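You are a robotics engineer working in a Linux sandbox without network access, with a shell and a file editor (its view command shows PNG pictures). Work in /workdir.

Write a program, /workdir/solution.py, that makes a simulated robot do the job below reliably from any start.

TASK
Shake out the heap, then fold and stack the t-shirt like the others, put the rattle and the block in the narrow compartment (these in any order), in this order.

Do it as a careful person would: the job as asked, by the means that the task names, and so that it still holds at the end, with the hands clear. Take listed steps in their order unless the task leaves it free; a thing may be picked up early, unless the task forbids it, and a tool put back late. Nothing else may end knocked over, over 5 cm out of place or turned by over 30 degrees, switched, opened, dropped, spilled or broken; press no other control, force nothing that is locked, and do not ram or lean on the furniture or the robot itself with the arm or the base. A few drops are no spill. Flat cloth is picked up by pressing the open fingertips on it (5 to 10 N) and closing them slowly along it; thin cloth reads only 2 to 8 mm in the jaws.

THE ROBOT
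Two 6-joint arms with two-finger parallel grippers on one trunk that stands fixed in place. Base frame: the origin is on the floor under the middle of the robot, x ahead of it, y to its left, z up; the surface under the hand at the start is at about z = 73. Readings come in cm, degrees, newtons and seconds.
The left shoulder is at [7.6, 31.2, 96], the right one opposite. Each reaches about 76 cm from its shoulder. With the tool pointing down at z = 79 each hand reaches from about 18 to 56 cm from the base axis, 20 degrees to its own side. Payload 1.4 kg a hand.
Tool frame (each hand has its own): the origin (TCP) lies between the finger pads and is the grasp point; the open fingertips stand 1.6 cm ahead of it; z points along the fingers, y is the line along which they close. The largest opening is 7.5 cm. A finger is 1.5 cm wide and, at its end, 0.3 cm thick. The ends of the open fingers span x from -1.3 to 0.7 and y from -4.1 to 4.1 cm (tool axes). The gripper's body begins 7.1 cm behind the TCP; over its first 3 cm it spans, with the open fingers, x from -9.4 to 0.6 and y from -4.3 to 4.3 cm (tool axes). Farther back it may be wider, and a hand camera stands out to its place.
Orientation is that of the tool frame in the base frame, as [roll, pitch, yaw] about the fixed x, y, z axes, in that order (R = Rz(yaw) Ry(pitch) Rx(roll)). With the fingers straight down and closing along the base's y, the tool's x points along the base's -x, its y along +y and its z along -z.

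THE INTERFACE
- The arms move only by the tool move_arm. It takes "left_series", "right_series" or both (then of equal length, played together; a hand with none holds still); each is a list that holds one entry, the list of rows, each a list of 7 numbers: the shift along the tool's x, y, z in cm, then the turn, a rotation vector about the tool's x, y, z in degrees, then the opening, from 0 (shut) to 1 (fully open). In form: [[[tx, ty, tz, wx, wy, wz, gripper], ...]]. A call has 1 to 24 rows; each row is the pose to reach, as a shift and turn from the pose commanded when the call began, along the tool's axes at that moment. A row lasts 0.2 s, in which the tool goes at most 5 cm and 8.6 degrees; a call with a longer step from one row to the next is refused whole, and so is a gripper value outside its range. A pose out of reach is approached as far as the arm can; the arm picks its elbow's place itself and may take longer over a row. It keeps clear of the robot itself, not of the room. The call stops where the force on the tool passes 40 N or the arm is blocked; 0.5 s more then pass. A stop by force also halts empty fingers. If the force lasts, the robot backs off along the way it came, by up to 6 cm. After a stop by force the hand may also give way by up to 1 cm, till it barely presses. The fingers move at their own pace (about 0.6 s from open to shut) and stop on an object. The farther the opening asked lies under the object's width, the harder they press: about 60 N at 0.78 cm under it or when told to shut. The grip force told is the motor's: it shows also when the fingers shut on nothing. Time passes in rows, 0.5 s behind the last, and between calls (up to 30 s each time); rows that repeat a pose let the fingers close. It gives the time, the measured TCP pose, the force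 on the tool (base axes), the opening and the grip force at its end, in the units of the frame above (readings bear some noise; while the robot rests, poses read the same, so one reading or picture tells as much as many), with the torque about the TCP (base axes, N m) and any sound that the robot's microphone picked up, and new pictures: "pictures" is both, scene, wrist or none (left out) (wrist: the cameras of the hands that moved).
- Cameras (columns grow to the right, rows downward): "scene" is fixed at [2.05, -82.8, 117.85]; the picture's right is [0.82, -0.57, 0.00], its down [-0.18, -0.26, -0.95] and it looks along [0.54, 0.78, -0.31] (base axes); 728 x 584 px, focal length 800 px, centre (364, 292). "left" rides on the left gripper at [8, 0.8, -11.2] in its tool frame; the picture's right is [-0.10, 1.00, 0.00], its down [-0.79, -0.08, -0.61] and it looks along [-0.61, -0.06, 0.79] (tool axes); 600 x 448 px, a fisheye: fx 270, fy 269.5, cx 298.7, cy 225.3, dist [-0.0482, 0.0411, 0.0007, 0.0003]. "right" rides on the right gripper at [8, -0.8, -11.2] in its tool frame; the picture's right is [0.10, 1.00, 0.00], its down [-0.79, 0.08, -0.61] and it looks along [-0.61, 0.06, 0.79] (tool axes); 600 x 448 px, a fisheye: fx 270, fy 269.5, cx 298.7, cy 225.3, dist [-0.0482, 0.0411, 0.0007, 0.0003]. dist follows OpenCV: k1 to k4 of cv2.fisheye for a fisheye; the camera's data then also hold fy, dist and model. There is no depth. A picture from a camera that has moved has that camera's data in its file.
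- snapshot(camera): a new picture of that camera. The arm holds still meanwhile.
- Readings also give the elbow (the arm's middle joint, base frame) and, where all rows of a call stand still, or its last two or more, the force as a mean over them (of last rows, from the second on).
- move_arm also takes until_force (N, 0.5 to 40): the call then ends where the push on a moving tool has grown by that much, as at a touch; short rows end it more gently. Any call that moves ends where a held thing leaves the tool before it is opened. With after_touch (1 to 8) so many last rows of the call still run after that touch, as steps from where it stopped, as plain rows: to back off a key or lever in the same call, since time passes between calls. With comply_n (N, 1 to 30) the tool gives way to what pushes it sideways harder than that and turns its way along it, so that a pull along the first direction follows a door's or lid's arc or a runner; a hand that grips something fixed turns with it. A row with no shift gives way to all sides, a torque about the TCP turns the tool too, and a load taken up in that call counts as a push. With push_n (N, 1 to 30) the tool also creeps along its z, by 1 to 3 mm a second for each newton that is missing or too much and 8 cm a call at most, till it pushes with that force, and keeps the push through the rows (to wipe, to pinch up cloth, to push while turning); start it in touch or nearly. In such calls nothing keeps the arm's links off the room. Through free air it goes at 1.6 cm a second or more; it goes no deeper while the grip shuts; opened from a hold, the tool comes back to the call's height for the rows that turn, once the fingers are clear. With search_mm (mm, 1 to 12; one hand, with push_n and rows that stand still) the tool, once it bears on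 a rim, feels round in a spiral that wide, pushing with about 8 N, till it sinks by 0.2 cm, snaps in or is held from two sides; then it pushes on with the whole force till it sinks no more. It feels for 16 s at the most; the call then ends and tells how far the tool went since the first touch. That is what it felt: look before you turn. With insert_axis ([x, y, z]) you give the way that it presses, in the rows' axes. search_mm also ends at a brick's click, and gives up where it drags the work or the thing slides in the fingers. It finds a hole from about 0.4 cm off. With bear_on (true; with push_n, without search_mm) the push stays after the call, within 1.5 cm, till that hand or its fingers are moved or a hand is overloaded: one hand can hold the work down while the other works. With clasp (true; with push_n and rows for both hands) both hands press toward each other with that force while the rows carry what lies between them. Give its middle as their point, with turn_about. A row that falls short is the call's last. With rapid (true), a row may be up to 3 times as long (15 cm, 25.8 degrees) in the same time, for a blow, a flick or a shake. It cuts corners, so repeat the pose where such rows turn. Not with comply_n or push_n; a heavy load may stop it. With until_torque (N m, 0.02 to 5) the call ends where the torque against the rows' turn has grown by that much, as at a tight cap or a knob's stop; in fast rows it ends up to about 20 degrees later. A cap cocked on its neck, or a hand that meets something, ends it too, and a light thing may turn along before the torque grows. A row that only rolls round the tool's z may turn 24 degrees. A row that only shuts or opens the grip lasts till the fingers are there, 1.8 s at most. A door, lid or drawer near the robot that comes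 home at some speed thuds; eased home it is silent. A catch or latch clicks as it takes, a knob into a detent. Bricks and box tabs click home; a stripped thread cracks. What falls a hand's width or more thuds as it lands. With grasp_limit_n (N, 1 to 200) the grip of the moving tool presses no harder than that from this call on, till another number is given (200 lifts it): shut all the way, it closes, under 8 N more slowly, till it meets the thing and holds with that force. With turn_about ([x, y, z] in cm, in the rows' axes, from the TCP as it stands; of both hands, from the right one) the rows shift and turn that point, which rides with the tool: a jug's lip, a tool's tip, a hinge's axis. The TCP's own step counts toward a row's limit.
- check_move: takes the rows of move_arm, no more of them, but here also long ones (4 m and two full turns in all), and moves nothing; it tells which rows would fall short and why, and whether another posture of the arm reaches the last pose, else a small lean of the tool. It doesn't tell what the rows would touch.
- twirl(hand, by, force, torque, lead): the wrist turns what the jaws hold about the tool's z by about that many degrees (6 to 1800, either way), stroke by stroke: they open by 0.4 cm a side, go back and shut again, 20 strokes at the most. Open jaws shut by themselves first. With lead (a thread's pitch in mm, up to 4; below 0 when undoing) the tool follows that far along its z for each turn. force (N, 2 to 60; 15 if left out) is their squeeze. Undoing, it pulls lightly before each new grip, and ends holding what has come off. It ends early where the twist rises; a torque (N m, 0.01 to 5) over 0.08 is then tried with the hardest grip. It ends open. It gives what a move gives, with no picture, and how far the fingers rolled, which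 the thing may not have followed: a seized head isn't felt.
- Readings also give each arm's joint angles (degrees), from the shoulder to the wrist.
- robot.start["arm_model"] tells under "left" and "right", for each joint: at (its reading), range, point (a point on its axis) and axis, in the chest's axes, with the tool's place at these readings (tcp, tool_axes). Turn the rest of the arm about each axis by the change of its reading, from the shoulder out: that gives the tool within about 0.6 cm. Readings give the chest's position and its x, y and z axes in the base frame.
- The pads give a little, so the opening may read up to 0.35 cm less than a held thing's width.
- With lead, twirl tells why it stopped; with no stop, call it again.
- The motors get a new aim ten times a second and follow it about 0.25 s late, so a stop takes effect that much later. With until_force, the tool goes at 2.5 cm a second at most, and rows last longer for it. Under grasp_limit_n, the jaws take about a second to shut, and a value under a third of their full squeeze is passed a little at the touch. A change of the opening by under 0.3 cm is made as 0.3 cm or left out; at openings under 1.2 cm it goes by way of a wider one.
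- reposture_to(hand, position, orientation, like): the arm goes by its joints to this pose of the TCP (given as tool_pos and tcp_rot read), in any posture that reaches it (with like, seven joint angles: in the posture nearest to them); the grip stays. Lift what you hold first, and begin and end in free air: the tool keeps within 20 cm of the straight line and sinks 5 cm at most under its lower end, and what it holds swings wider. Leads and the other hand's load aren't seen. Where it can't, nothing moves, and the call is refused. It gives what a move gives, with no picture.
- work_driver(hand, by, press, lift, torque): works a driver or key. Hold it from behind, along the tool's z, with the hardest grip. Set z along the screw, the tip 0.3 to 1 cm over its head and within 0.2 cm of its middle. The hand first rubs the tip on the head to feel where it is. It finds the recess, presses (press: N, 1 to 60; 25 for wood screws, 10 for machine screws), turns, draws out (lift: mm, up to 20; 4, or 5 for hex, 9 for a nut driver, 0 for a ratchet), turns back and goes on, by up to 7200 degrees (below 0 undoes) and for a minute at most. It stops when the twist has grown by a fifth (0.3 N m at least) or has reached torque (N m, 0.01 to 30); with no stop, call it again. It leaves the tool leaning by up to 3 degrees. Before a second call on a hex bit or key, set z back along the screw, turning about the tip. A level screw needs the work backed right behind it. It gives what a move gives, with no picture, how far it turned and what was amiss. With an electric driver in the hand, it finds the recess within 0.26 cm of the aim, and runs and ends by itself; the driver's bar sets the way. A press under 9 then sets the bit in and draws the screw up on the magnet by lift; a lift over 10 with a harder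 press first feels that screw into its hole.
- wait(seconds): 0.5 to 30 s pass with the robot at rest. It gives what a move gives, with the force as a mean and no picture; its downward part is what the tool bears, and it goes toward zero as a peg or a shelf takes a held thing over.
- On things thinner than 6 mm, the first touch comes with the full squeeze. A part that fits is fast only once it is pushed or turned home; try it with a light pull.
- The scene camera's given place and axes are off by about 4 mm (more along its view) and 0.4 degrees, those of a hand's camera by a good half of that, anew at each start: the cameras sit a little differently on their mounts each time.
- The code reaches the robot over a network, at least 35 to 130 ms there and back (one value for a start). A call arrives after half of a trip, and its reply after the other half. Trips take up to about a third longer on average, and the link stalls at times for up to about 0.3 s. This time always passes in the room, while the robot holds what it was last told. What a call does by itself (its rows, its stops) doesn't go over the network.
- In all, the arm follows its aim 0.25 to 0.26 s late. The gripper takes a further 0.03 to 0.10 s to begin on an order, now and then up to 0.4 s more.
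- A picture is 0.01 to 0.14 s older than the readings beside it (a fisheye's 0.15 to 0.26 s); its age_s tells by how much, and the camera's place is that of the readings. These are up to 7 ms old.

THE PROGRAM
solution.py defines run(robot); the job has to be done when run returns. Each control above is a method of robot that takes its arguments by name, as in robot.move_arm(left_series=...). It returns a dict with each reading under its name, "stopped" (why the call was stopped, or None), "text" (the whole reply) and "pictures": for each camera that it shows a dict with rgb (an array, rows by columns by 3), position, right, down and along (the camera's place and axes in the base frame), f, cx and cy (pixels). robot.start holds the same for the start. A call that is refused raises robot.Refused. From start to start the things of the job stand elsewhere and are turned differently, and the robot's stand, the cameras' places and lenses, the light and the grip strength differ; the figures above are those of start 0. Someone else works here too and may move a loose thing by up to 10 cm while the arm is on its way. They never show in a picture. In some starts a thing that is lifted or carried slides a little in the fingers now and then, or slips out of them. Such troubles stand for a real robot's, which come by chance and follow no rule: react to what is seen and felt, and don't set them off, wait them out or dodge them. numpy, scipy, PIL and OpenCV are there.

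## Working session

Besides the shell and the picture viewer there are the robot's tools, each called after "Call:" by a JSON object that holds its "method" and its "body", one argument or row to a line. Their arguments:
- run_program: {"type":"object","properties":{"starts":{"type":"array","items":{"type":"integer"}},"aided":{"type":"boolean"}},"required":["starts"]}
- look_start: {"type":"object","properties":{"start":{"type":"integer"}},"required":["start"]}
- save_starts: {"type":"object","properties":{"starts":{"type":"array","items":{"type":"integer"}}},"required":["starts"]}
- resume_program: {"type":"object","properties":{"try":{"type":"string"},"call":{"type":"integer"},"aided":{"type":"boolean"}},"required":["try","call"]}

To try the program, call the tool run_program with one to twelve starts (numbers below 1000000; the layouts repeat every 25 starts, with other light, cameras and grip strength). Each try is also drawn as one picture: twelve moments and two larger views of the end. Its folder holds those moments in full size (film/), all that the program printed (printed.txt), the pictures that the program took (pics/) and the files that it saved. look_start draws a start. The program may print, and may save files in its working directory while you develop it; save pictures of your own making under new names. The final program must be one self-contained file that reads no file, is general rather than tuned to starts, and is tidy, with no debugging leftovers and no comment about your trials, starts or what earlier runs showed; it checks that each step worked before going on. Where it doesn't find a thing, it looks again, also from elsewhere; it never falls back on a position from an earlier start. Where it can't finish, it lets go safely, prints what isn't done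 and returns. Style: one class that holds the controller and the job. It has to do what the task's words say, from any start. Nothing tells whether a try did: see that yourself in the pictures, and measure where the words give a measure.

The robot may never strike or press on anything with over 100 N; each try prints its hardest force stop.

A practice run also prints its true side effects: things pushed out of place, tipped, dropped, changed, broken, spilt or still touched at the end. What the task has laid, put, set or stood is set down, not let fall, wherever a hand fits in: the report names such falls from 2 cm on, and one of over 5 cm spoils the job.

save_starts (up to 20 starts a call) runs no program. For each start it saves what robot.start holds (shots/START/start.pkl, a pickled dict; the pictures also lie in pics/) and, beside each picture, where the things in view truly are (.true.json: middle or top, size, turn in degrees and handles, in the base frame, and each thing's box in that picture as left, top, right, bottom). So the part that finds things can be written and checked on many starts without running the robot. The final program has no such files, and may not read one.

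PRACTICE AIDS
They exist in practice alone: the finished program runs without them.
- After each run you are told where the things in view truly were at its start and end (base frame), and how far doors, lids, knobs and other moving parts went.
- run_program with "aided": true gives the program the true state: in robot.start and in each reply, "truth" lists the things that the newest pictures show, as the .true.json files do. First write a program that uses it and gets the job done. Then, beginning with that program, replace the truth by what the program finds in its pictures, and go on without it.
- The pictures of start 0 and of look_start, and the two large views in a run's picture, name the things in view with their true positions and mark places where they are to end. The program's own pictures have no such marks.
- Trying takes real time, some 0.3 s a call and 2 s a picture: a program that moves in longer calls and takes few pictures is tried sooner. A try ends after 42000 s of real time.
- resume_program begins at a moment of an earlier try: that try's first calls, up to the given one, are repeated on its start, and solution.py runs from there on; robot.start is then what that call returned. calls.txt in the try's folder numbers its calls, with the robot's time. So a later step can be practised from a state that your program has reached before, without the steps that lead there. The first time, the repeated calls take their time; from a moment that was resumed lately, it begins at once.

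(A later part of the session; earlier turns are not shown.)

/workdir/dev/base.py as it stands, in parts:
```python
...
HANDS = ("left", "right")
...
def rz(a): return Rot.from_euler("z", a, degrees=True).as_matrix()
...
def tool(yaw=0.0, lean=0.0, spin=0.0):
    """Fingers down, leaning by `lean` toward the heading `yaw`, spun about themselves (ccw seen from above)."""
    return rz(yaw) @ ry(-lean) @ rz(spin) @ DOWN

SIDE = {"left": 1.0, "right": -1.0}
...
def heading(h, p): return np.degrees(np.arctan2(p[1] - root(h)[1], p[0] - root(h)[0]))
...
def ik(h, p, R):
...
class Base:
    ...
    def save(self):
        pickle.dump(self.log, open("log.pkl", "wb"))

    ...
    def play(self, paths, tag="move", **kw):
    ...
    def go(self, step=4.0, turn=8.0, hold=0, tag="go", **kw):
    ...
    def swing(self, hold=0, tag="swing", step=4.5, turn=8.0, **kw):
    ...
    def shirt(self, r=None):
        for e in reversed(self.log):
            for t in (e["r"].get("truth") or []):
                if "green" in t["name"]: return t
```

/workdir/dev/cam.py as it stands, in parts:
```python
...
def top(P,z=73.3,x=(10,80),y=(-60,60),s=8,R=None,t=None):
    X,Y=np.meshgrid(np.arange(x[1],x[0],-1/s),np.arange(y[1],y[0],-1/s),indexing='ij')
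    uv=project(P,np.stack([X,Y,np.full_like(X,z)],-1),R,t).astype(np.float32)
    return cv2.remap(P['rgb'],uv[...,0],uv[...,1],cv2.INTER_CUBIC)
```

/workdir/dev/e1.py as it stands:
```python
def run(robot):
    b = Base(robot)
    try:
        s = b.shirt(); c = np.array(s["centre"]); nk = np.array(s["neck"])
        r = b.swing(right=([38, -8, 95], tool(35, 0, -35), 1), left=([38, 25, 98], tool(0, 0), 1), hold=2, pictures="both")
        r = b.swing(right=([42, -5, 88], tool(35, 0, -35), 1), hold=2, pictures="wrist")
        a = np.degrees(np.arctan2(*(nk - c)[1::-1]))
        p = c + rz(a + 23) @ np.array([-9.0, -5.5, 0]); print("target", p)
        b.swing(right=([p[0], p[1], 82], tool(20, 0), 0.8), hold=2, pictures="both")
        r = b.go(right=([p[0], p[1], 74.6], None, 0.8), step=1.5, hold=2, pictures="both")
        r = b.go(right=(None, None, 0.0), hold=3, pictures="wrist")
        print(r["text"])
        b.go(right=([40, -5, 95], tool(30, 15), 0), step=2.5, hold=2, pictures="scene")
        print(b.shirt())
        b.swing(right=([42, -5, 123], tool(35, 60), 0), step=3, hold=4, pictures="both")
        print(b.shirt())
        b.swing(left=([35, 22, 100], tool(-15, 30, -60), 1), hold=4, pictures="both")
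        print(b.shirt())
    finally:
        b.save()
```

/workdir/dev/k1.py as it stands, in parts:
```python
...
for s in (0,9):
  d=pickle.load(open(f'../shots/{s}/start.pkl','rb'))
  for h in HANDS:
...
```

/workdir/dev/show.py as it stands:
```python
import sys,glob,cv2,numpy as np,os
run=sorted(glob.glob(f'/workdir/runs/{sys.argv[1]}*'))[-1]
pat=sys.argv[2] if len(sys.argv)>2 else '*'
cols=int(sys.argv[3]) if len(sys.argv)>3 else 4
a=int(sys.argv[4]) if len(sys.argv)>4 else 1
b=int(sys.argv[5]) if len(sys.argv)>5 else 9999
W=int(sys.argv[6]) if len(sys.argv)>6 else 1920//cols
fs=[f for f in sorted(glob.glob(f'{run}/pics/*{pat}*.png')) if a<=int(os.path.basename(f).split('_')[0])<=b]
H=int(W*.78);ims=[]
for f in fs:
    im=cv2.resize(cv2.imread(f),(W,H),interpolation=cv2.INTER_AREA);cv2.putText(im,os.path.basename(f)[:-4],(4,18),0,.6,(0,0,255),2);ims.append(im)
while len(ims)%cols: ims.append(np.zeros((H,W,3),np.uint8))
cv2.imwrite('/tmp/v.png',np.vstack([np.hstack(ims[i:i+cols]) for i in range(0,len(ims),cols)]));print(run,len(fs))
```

View /tmp/v.png

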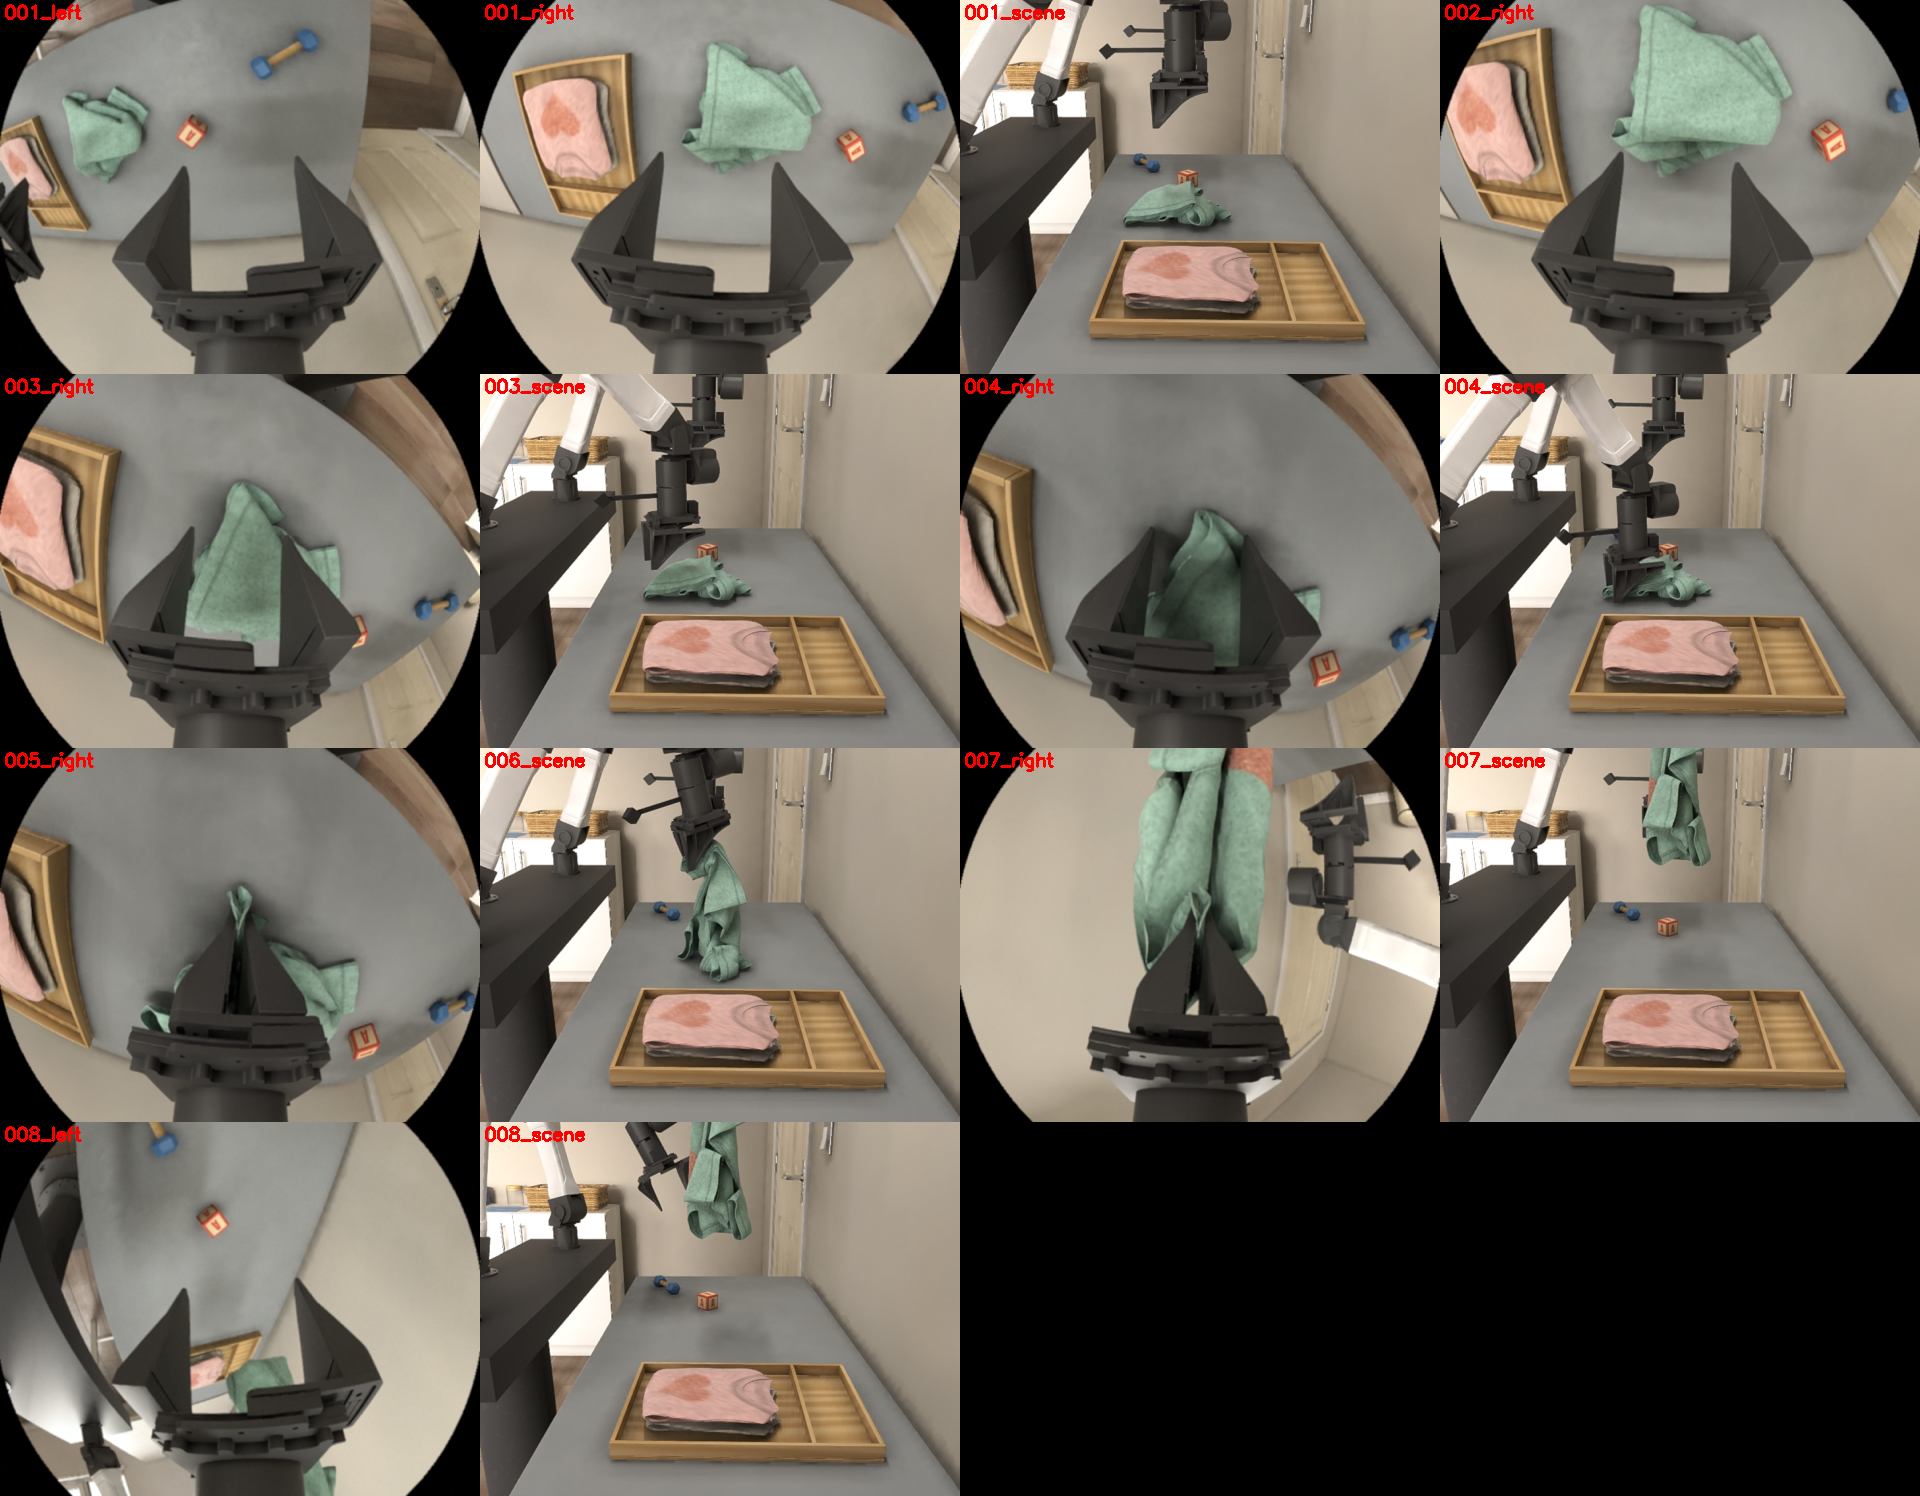

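```bash
cd /workdir/dev && cat > t1.py <<'EOF'
import pickle,json,numpy as np,cv2
from cam import *
ims=[]
X=(-20,110);Y=(-100,80);S=2.15
def px(p): return (int((Y[1]-p[1])*S),int((X[1]-p[0])*S))
for s in range(25):
    d=pickle.load(open(f'../shots/{s}/start.pkl','rb'))
    a=top(d['pictures']['scene'],73,X,Y,S); b=top(d['pictures']['right'],73,X,Y,S)
    im=np.where((a.sum(2)>0)[...,None],a,b)[:,:,::-1].copy()
    for c,col in (((6,30),(255,0,0)),((6,-30),(0,0,255))):
        for r in (48,61): cv2.circle(im,px(c),int(r*S),col,1)
    cv2.putText(im,str(s),(4,18),0,.6,(0,0,255),2);ims.append(im)
cv2.imwrite('/tmp/v.png',np.vstack([np.hstack(ims[i:i+5]) for i in range(0,25,5)]))
EOF
python3 t1.py
```

```text
(no output)
```

View /tmp/v.png

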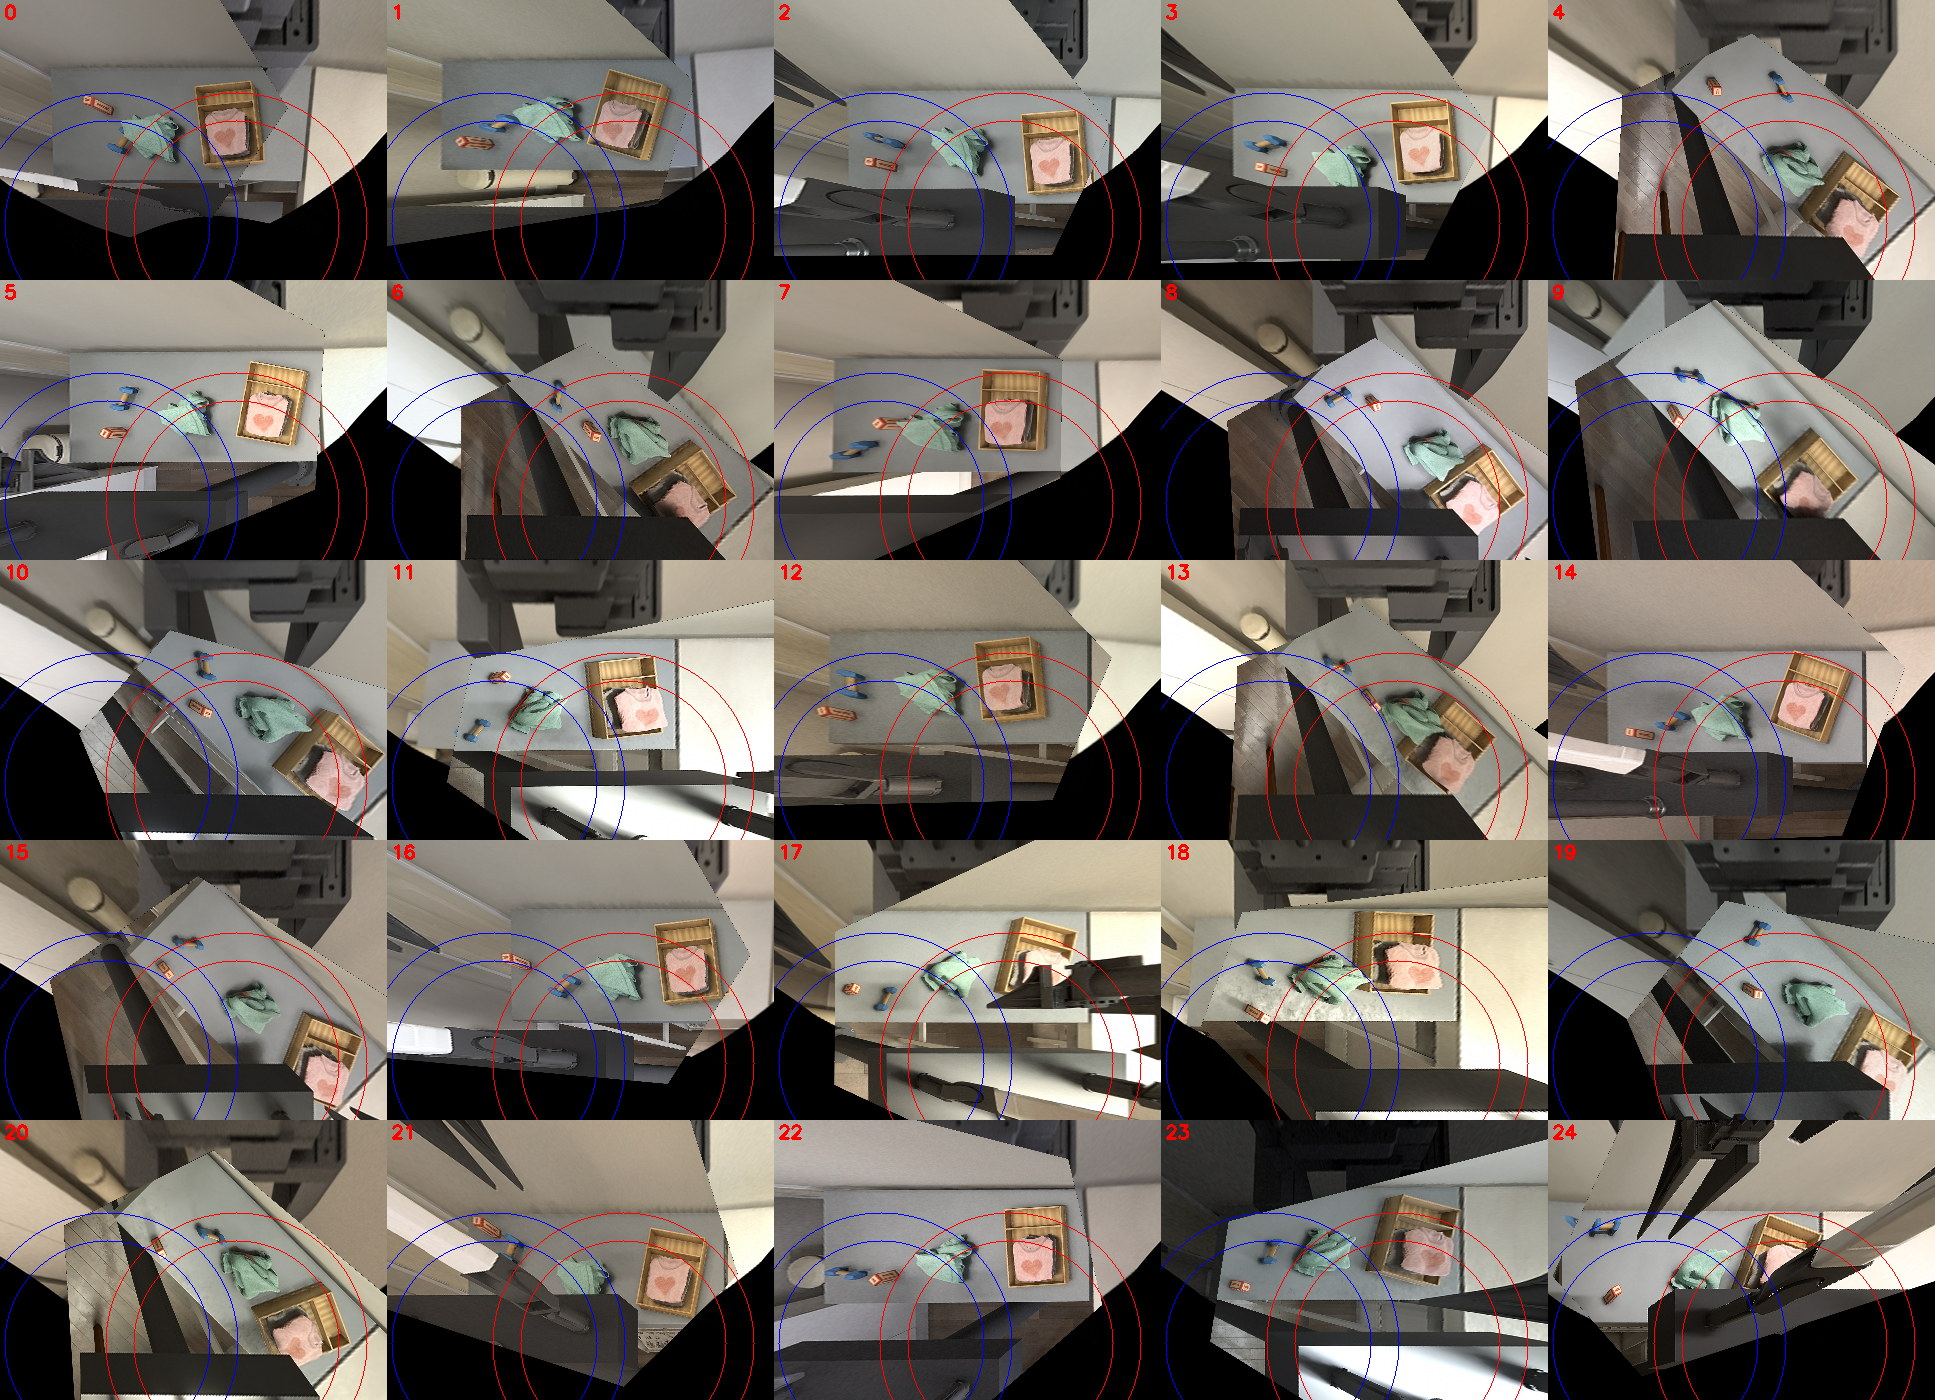

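```bash
cd /workdir/dev && cat > t2.py <<'EOF'
import pickle,json,numpy as np,cv2
from cam import *
L=pickle.load(open('../runs/005_start7/log.pkl','rb'))
ims=[]
X=(25,58);Y=(-20,22);S=20
def px(p): return (int((Y[1]-p[1])*S),int((X[1]-p[0])*S))
for i,c in ((1,'left'),(1,'right'),(2,'right'),(3,'right')):
    P=L[i]['r']['pictures'][c]
    im=top(P,75.5,X,Y,S)[:,:,::-1].copy()
    T=L[0]['r']['truth']
    for j,p in enumerate(T[0]['own_corners']+[T[0]['neck'],T[0]['centre'],T[3]['centre']]):
        cv2.circle(im,px(p),4,(0,0,255),-1);cv2.putText(im,str(j),px(p),0,.8,(0,0,255),2)
    for x in range(25,60,5):
        for y in range(-20,25,5): cv2.circle(im,px((x,y)),2,(255,0,0),-1)
    ims.append(im)
cv2.imwrite('/tmp/v.png',np.vstack([np.hstack(ims[i:i+2]) for i in range(0,4,2)]))
EOF
python3 t2.py
```

```text
(no output)
```

View /tmp/v.png

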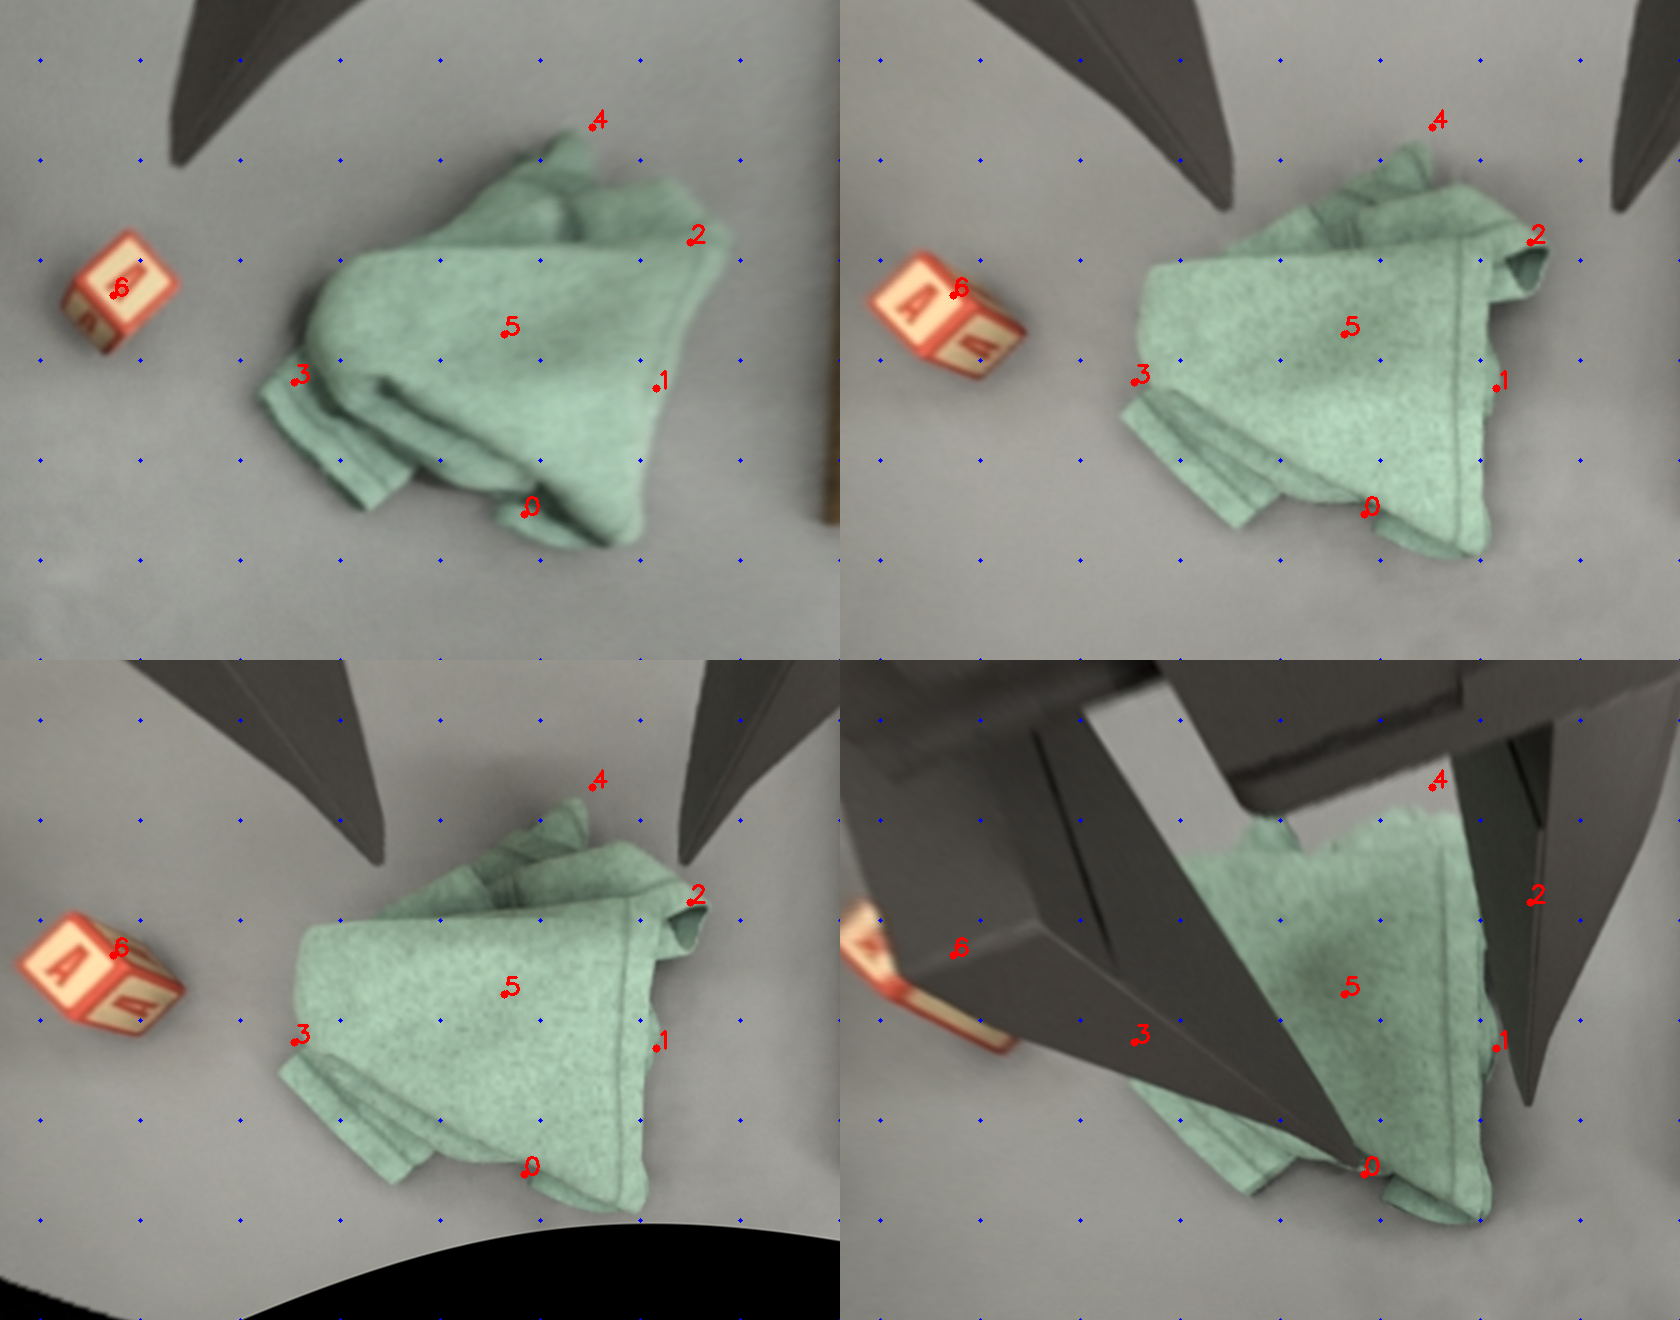

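```bash
cd /workdir/dev && cat >> base.py <<'EOF'

    def orient(self, h, p, yaw, leans=range(0, 91, 5), extra=()):
        """Least lean that reaches p with the fingers' plane of symmetry facing `yaw`."""
        hd = heading(h, p)
        for lean in leans:
            R = tool(hd, lean, (yaw - hd + 180) % 360 - 180)
            if all(ik(h, np.array(p, float) + d, R) is not None for d in [np.zeros(3), *extra]): return R
        raise RuntimeError(("no reach", h, p, yaw))

    def show(self):
        s = self.shirt(); print("    shirt", s["own_corners"], "neck", s["neck"], "open", s["lies_open"], "top", s["top_z"], {k: v for k, v in s.items() if k not in ("own_corners", "neck", "lies_open", "top_z", "name")})
EOF
cat > e2.py <<'EOF'

def run(robot):
    b = Base(robot)
    try:
        s = b.shirt(); c = np.array(s["centre"]); nk = np.array(s["neck"]); c[2] = 0
        v = 0 if c[1] > -2 else 1
        a = np.degrees(np.arctan2(*(nk - c)[1::-1])) + 23
        Z = np.array([0, 0, 1.0]); y0 = c[1] + (6 if v == 0 else 0)
        if v == 0:
            P = dict(left=c + rz(a) @ [-5.0, 8.0, 74.0], right=c + rz(a) @ [4.5, -9.0, 74.0]); Y = dict(left=a - 50, right=a + 100); g = 1
        else:
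            P = dict(left=c + rz(a) @ [-4.6, 9.0, 74.0], right=c + rz(a) @ [4.5, -9.0, 74.0]); Y = dict(left=a + 40, right=a + 100); g = 0.6
        R = {h: b.orient(h, P[h], Y[h], extra=[9 * Z]) for h in HANDS}
        G = dict(left=g, right=1)
        b.swing(**{h: (P[h] + 9 * Z, R[h], G[h]) for h in HANDS}, hold=1, pictures="wrist")
        b.go(**{h: (P[h], R[h], G[h]) for h in HANDS}, step=2, hold=1, pictures="wrist")
        b.play({h: [(P[h], R[h], G[h] * k) for k in (.75, .5, .25, 0)] for h in HANDS}, pictures="wrist")
        def hold(x, z, w, lean, spin=45):
            return {h: ([x, y0 + SIDE[h] * w / 2, z], tool(-SIDE[h] * 20, lean, -SIDE[h] * spin if (v == 0 or h == "right") else 30), 0) for h in HANDS}
        b.go(**hold(43, 95, 28, 20), step=3, pictures="scene"); b.show()
        b.go(**hold(45, 113, 34, 45), step=3, hold=2, pictures="both"); b.show()
        b.go(**hold(45, 113, 37, 45), step=1, hold=2); 
        b.go(**hold(45, 113, 40, 45), step=1, hold=2, pictures="both"); b.show()
    finally:
        b.save()
EOF
cat base.py e2.py > ../solution.py
cat > dry.py <<'EOF'
"""Kinematic stand-in for the robot: checks rows and reach only."""
import sys, pickle, json, runpy, copy, os
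import numpy as np
from base import *
class Fake:
    class Refused(Exception): pass
    def __init__(s, st):
        s.start = st; s.cur = dict(st); s.t = 0
        s.p = {h: (np.array(st[h + "_tool_pos"]), Rot.from_euler("xyz", st[h + "_tcp_rot"], degrees=True).as_matrix()) for h in HANDS}
    def move_arm(s, **kw):
        k = 3 if kw.get("rapid") else 1
        for h in HANDS:
            if h + "_series" in kw:
                rows = np.array(kw[h + "_series"][0]); p0, R0 = s.p[h]; assert len(rows) <= 24
                for r in rows:
                    p, R = p0 + R0 @ r[:3], R0 @ Rot.from_rotvec(r[3:6], degrees=True).as_matrix()
                    assert np.linalg.norm(p - s.p[h][0]) <= 5 * k and np.degrees(Rot.from_matrix(R @ s.p[h][1].T).magnitude()) <= 8.6 * k, "step"
                    s.p[h] = (p, R)
                s.cur[h + "_tool_pos"] = list(p); s.cur[h + "_tcp_rot"] = list(Rot.from_matrix(R).as_euler("xyz", degrees=True))
                s.cur[h + "_grip_width"] = max(.4, 7.5 * r[6])
        s.t += .2 * len(rows) + .6; s.cur["clock"] = round(s.t, 1)
        return dict(s.cur)
    def snapshot(s, **k): return dict(s.cur)
    wait = snapshot
if len(sys.argv) > 2:
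    import glob
    L = pickle.load(open(glob.glob(f"/workdir/runs/{sys.argv[1]}*")[0] + "/log.pkl", "rb")); st = dict(L[int(sys.argv[2])]["r"])
else:
    st = pickle.load(open(f"/workdir/shots/{sys.argv[1]}/start.pkl", "rb"))
    st["truth"] = json.load(open(f"/workdir/shots/{sys.argv[1]}/pics/000_scene.true.json"))["things"]
os.chdir("/tmp")
runpy.run_path("/workdir/solution.py")["run"](Fake(st))
EOF
for s in 12 22; do python3 dry.py $s | grep -E "IK|clock"; done
```

```text
0 start wall 0.0 clock 0.0 stop None
1 swing wall 0.0 clock 3.6 stop None
2 go wall 0.0 clock 5.4 stop None
3 move wall 0.0 clock 6.8 stop None
4 go wall 0.0 clock 9.2 stop None
5 go wall 0.0 clock 11.6 stop None
6 go wall 0.0 clock 13.0 stop None
7 go wall 0.0 clock 14.4 stop None
0 start wall 0.0 clock 0.0 stop None
1 swing wall 0.0 clock 3.2 stop None
2 go wall 0.0 clock 5.0 stop None
3 move wall 0.0 clock 6.4 stop None
4 go wall 0.0 clock 8.6 stop None
5 go wall 0.0 clock 11.0 stop None
6 go wall 0.0 clock 12.4 stop None
7 go wall 0.0 clock 13.8 stop None
```

Call:
{"method": "run_program", "body": {
  "starts": [12,22],
  "aided": true
}}

```text
start 12: the program crashed; ended at 5 s after 3 calls; force stops 0; side effects: none; picture: runs/006_start12/film.png
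truly, at the start (base frame, cm): green baby t-shirt middle [47.9, -0.1, 75.3], its own corners (two of the hem, then the upper outer ends) [[39.1, -2.3, 73.2], [46.2, -8.0, 74.5], [53.7, -8.7, 74.1], [44.1, 10.0, 73.1]], the middle of its top edge [58.7, -3.1, 74.5], 24% lying open; rattle middle [51.4, 37.2, 74.6], turned -173.0 degrees; narrow compartment top [65.9, -32.3, 73.6], turned -84.0 degrees; block middle [38.1, 42.5, 74.9], turned -71.0 degrees; folded baby t-shirt middle [48.3, -34.6, 76.6], turned -83.0 degrees; folded baby t-shirt middle [48.8, -33.7, 74.6], turned -85.0 degrees; wooden gift tray middle [53.1, -33.7, 74.3], turned -84.0 degrees
truly, at the end (base frame, cm): green baby t-shirt middle [47.9, -0.1, 75.3], its own corners (two of the hem, then the upper outer ends) [[39.1, -2.3, 73.2], [46.2, -8.0, 74.5], [53.7, -8.7, 74.1], [44.1, 10.0, 73.1]], the middle of its top edge [58.7, -3.1, 74.5], 24% lying open; rattle middle [51.4, 37.2, 74.6], turned -173.0 degrees; narrow compartment top [65.9, -32.3, 73.6], turned -84.0 degrees; block middle [38.1, 42.5, 74.9], turned -71.0 degrees; wooden gift tray middle [53.1, -33.7, 74.3], turned -84.0 degrees; folded baby t-shirt middle [48.8, -33.7, 74.6], turned -85.0 degrees; folded baby t-shirt middle [48.3, -34.6, 76.6], turned -83.0 degrees
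0 start wall 0.0 clock 0.0 stop None
   !! left hand out of reach, approached as far as the arm can row 14 (row 14: the arm would meet the other arm; short by 2.6 cm and 2.0 degrees)
1 swing wall 6.6 clock 3.4 stop None
    left [42.5  9.8 84.1] err [0. 0. 0.] [0. 0. 0.] F [-1.1, 0.5, -0.5] w 7.49 0.0 [30.1, 47.9, 0.0, 68.7, 63.7, 90.2, -10.6]
    right [53.6 -8.9 83.1] err [0. 0. 0.] [0. 0. 0.] F [0.1, 1.0, -1.0] w 7.49 0.1 [28.9, 62.5, 0.0, 44.0, 68.5, 90.6, -78.3]
   !! left hand out of reach, approached as far as the arm can row 2 (row 2: the arm would meet the other arm; short by 1.8 cm and 0.0 degrees)
   !! right hand out of reach, approached as far as the arm can row 2 (row 2: the arm would meet the other arm; short by 0.6 cm and 0.0 degrees)
2 go wall 9.7 clock 4.4 stop None
    left [42.4  9.4 82.4] err [0. 0. 0.] [0. 0. 0.] F [0.6, -0.1, -0.3] w 7.49 0.1 [30.6, 49.1, 0.0, 70.4, 60.6, 90.2, -10.1]
    right [53.7 -8.6 81.2] err [0. 0. 0.] [0. 0. 0.] F [0.9, -0.1, -0.4] w 7.49 0.0 [29.1, 63.4, 0.0, 46.4, 64.8, 90.6, -78.2]
Traceback (most recent call last):
  File "solution.py", line 155, in run
    b.play({h: [(P[h], R[h], G[h] * k) for k in (.75, .5, .25, 0)] for h in HANDS}, pictures="wrist")
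    ~~~~~~^^^^^^^^^^^^^^^^^^^^^^^^^^^^^^^^^^^^^^^^^^^^^^^^^^^^^^^^^^^^^^^^^^^^^^^^^^^^^^^^^^^^^^^^^^^
  File "solution.py", line 74, in play
    self.now = self.robot.move_arm(**args)
               ~~~~~~~~~~~~~~~~~~~^^^^^^^^
Refused: row 1 steps farther than a row can; nothing moved

start 22: the program ran to its end; ended at 24 s after 7 calls; force stops 0; side effects: baby tee is still touched; picture: runs/006_start22/film.png
truly, at the start (base frame, cm): green baby t-shirt middle [47.1, -4.9, 75.3], its own corners (two of the hem, then the upper outer ends) [[38.0, -4.9, 73.2], [43.6, -12.1, 74.5], [50.6, -14.7, 74.1], [45.9, 5.8, 73.1]], the middle of its top edge [56.8, -10.5, 74.5], 24% lying open; rattle middle [40.8, 39.3, 74.6], turned -101.0 degrees; narrow compartment top [65.1, -43.4, 73.6], turned -87.0 degrees; block middle [38.9, 22.0, 74.9], turned -47.0 degrees; folded baby t-shirt middle [47.4, -44.8, 76.6], turned -86.0 degrees; folded baby t-shirt middle [48.0, -44.1, 74.6], turned -88.0 degrees
truly, at the end (base frame, cm): green baby t-shirt middle [44.5, -4.7, 111.7], its own corners (two of the hem, then the upper outer ends) [[39.4, -10.6, 103.7], [44.0, -14.9, 111.7], [44.4, -18.3, 113.3], [45.5, 8.4, 112.8]], the middle of its top edge [48.8, -10.2, 103.1], 20% lying open; rattle middle [40.8, 39.3, 74.6], turned -101.0 degrees; narrow compartment top [65.1, -43.4, 73.6], turned -87.0 degrees; block middle [38.9, 22.0, 74.9], turned -47.0 degrees; folded baby t-shirt middle [47.4, -44.8, 76.6], turned -86.0 degrees
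[-0.3, 1.8, 4.6] w 7.5 0.1 [24.5, 62.1, 0.0, 64.2, 53.2, 89.9, -68.3]
3 move wall 182.6 clock 16.9 stop None
    left [44.3  4.  75.2] err [ 0.64 -0.64  1.23] [-2.  -1.4  0.3] F [0.5, -0.8, 3.2] w 0.3 14.2 [29.1, 58.0, 0.0, 70.9, 48.9, 89.0, 62.4]
    right [ 50.  -14.3  74.5] err [-0.47  0.11  0.54] [-0.1  1.  -0.1] F [-1.9, -0.2, 2.6] w 0.48 35.9 [24.6, 62.0, 0.0, 64.7, 54.2, 89.7, -68.4]
4 go wall 226.9 clock 19.2 stop None
    left [43.4  6.8 95.6] err [ 0.43 -2.35  0.55] [-4.5 -1.2 -1.5] F [-2.5, -2.9, -0.2] w 0.28 14.2 [28.0, 23.7, 0.0, 82.7, 50.6, 89.0, 37.4]
    right [ 43.1 -17.4  94.6] err [ 0.12  1.53 -0.42] [ 1.7 -0.1  2.6] F [2.9, 4.6, -0.6] w 0.46 35.4 [22.7, 14.3, 0.0, 97.1, 47.9, 88.6, -44.4]
    shirt [[40.4, -10.1, 82.2], [42.6, -13.2, 92.5], [42.8, -17.0, 95.0], [45.7, 8.2, 92.6]] neck [46.9, -9.7, 83.1] open 0.17 top 101.5 {'centre': [44.0, -3.8, 92.0], 'corners': [[38.1, 6.6, 86.6], [42.3, -17.6, 96.4], [47.5, -12.2, 87.0], [44.3, 11.5, 90.8]]}
5 go wall 268.1 clock 21.6 stop None
    left [ 44.4   7.4 114.3] err [-0.59 -4.72  1.27] [-7.8 -1.3 -7.5] F [-0.3, -9.7, 1.2] w 0.3 14.5 [25.0, 8.3, 0.0, 71.3, 51.0, 83.6, 33.3]
    right [ 44.9 -17.9 112.2] err [-0.1   4.02 -0.83] [4.1 1.2 7.1] F [-0.1, 9.7, -1.9] w 0.46 35.2 [18.0, 0.1, 0.0, 82.5, 52.4, 80.5, -48.5]
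    shirt [[40.7, -10.3, 102.0], [44.0, -13.9, 111.1], [44.2, -17.5, 112.8], [46.3, 8.2, 112.1]] neck [49.4, -9.9, 102.7] open 0.19 top 120.5 {'centre': [45.0, -4.2, 111.1], 'corners': [[44.0, 11.4, 109.1], [43.3, -18.4, 113.7], [48.8, -13.4, 105.6], [45.2, 11.2, 110.0]]}
6 go wall 289.0 clock 23.0 stop None
    left [ 44.    7.7 114.7] err [-0.96 -5.89  1.71] [-9.5 -1.1 -9.7] F [-0.5, -13.5, 1.9] w 0.3 14.4 [23.5, 7.4, 0.0, 71.8, 51.0, 79.7, 32.0]
    right [ 45.  -18.2 112.5] err [-0.04  5.21 -0.53] [5.8 1.  9.3] F [1.7, 12.9, -1.3] w 0.46 35.1 [16.0, -0.2, 0.0, 82.6, 52.4, 76.5, -50.3]
7 go wall 309.5 clock 24.4 stop None
    left [ 43.9   8.  115.2] err [-1.14 -7.06  2.15] [-11.6  -1.7 -12. ] F [-1.0, -13.8, 1.3] w 0.37 19.1 [21.8, 6.3, 0.0, 73.3, 49.6, 75.7, 30.8]
    right [ 45.  -18.8 112.6] err [ 0.03  6.13 -0.4 ] [ 7.3  0.8 11.2] F [1.8, 14.3, -0.6] w 0.46 34.2 [13.7, -0.5, 0.0, 82.8, 52.5, 72.5, -52.3]
    shirt [[39.5, -10.6, 103.8], [44.0, -14.9, 111.7], [44.4, -18.3, 113.3], [45.5, 8.4, 112.8]] neck [48.8, -10.3, 103.1] open 0.2 top 120.7 {'centre': [44.5, -4.7, 111.7], 'corners': [[42.4, 10.9, 109.9], [43.0, -18.8, 114.8], [44.3, -18.6, 112.7], [43.9, 11.1, 110.5]]}
```

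```bash
cd /workdir/dev && python3 show.py 006_start22 '*' 4; head -8 ../runs/006_start22/printed.txt; ls -la --time-style=full-iso ../runs/006_start*/ | grep -E "solution|printed|log"
```

```text
/workdir/runs/006_start22 13
0 start wall 0.0 clock 0.0 stop None
1 swing wall 5.9 clock 3.2 stop None
    left [43.4  4.7 83.3] err [-0.23  0.13  0.31] [ 0.1  0.3 -0.1] F [-0.1, 0.9, -0.6] w 4.51 0.0 [29.1, 51.0, 0.0, 64.9, 64.5, 90.0, 62.0]
    right [ 50.2 -14.3  83.2] err [-0.27  0.1   0.23] [ 0.3 -0.1 -0.2] F [-1.3, -1.4, -0.9] w 7.5 0.1 [24.5, 54.2, 0.0, 59.1, 66.5, 89.8, -68.3]
2 go wall 18.0 clock 5.0 stop None
    left [43.8  4.5 75.2] err [ 0.14 -0.11  1.22] [-0.5 -0.5 -0. ] F [-0.3, 0.1, 4.9] w 4.49 0.1 [29.1, 57.9, 0.0, 71.0, 50.4, 89.8, 62.1]
    right [ 50.7 -14.1  74.7] err [0.19 0.26 0.67] [ 0.3 -0.4 -0.2] F [-0.3, 1.8, 4.6] w 7.5 0.1 [24.5, 62.1, 0.0, 64.2, 53.2, 89.9, -68.3]
3 move wall 182.6 clock 16.9 stop None
-rw-r--r-- 1 agent agent 6130160 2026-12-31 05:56:28.114305219 +0000 log.pkl
-rw-r--r-- 1 agent agent    1920 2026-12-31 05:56:28.114305219 +0000 printed.txt
-rw-r--r-- 1 agent agent    8838 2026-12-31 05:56:16.315041513 +0000 solution.py
-rw-r--r-- 1 agent agent 14815257 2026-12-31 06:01:27.434317844 +0000 log.pkl
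-rw-r--r-- 1 agent agent     3103 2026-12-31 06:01:27.422317843 +0000 printed.txt
-rw-r--r-- 1 agent agent     8838 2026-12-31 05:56:17.217425788 +0000 solution.py
```

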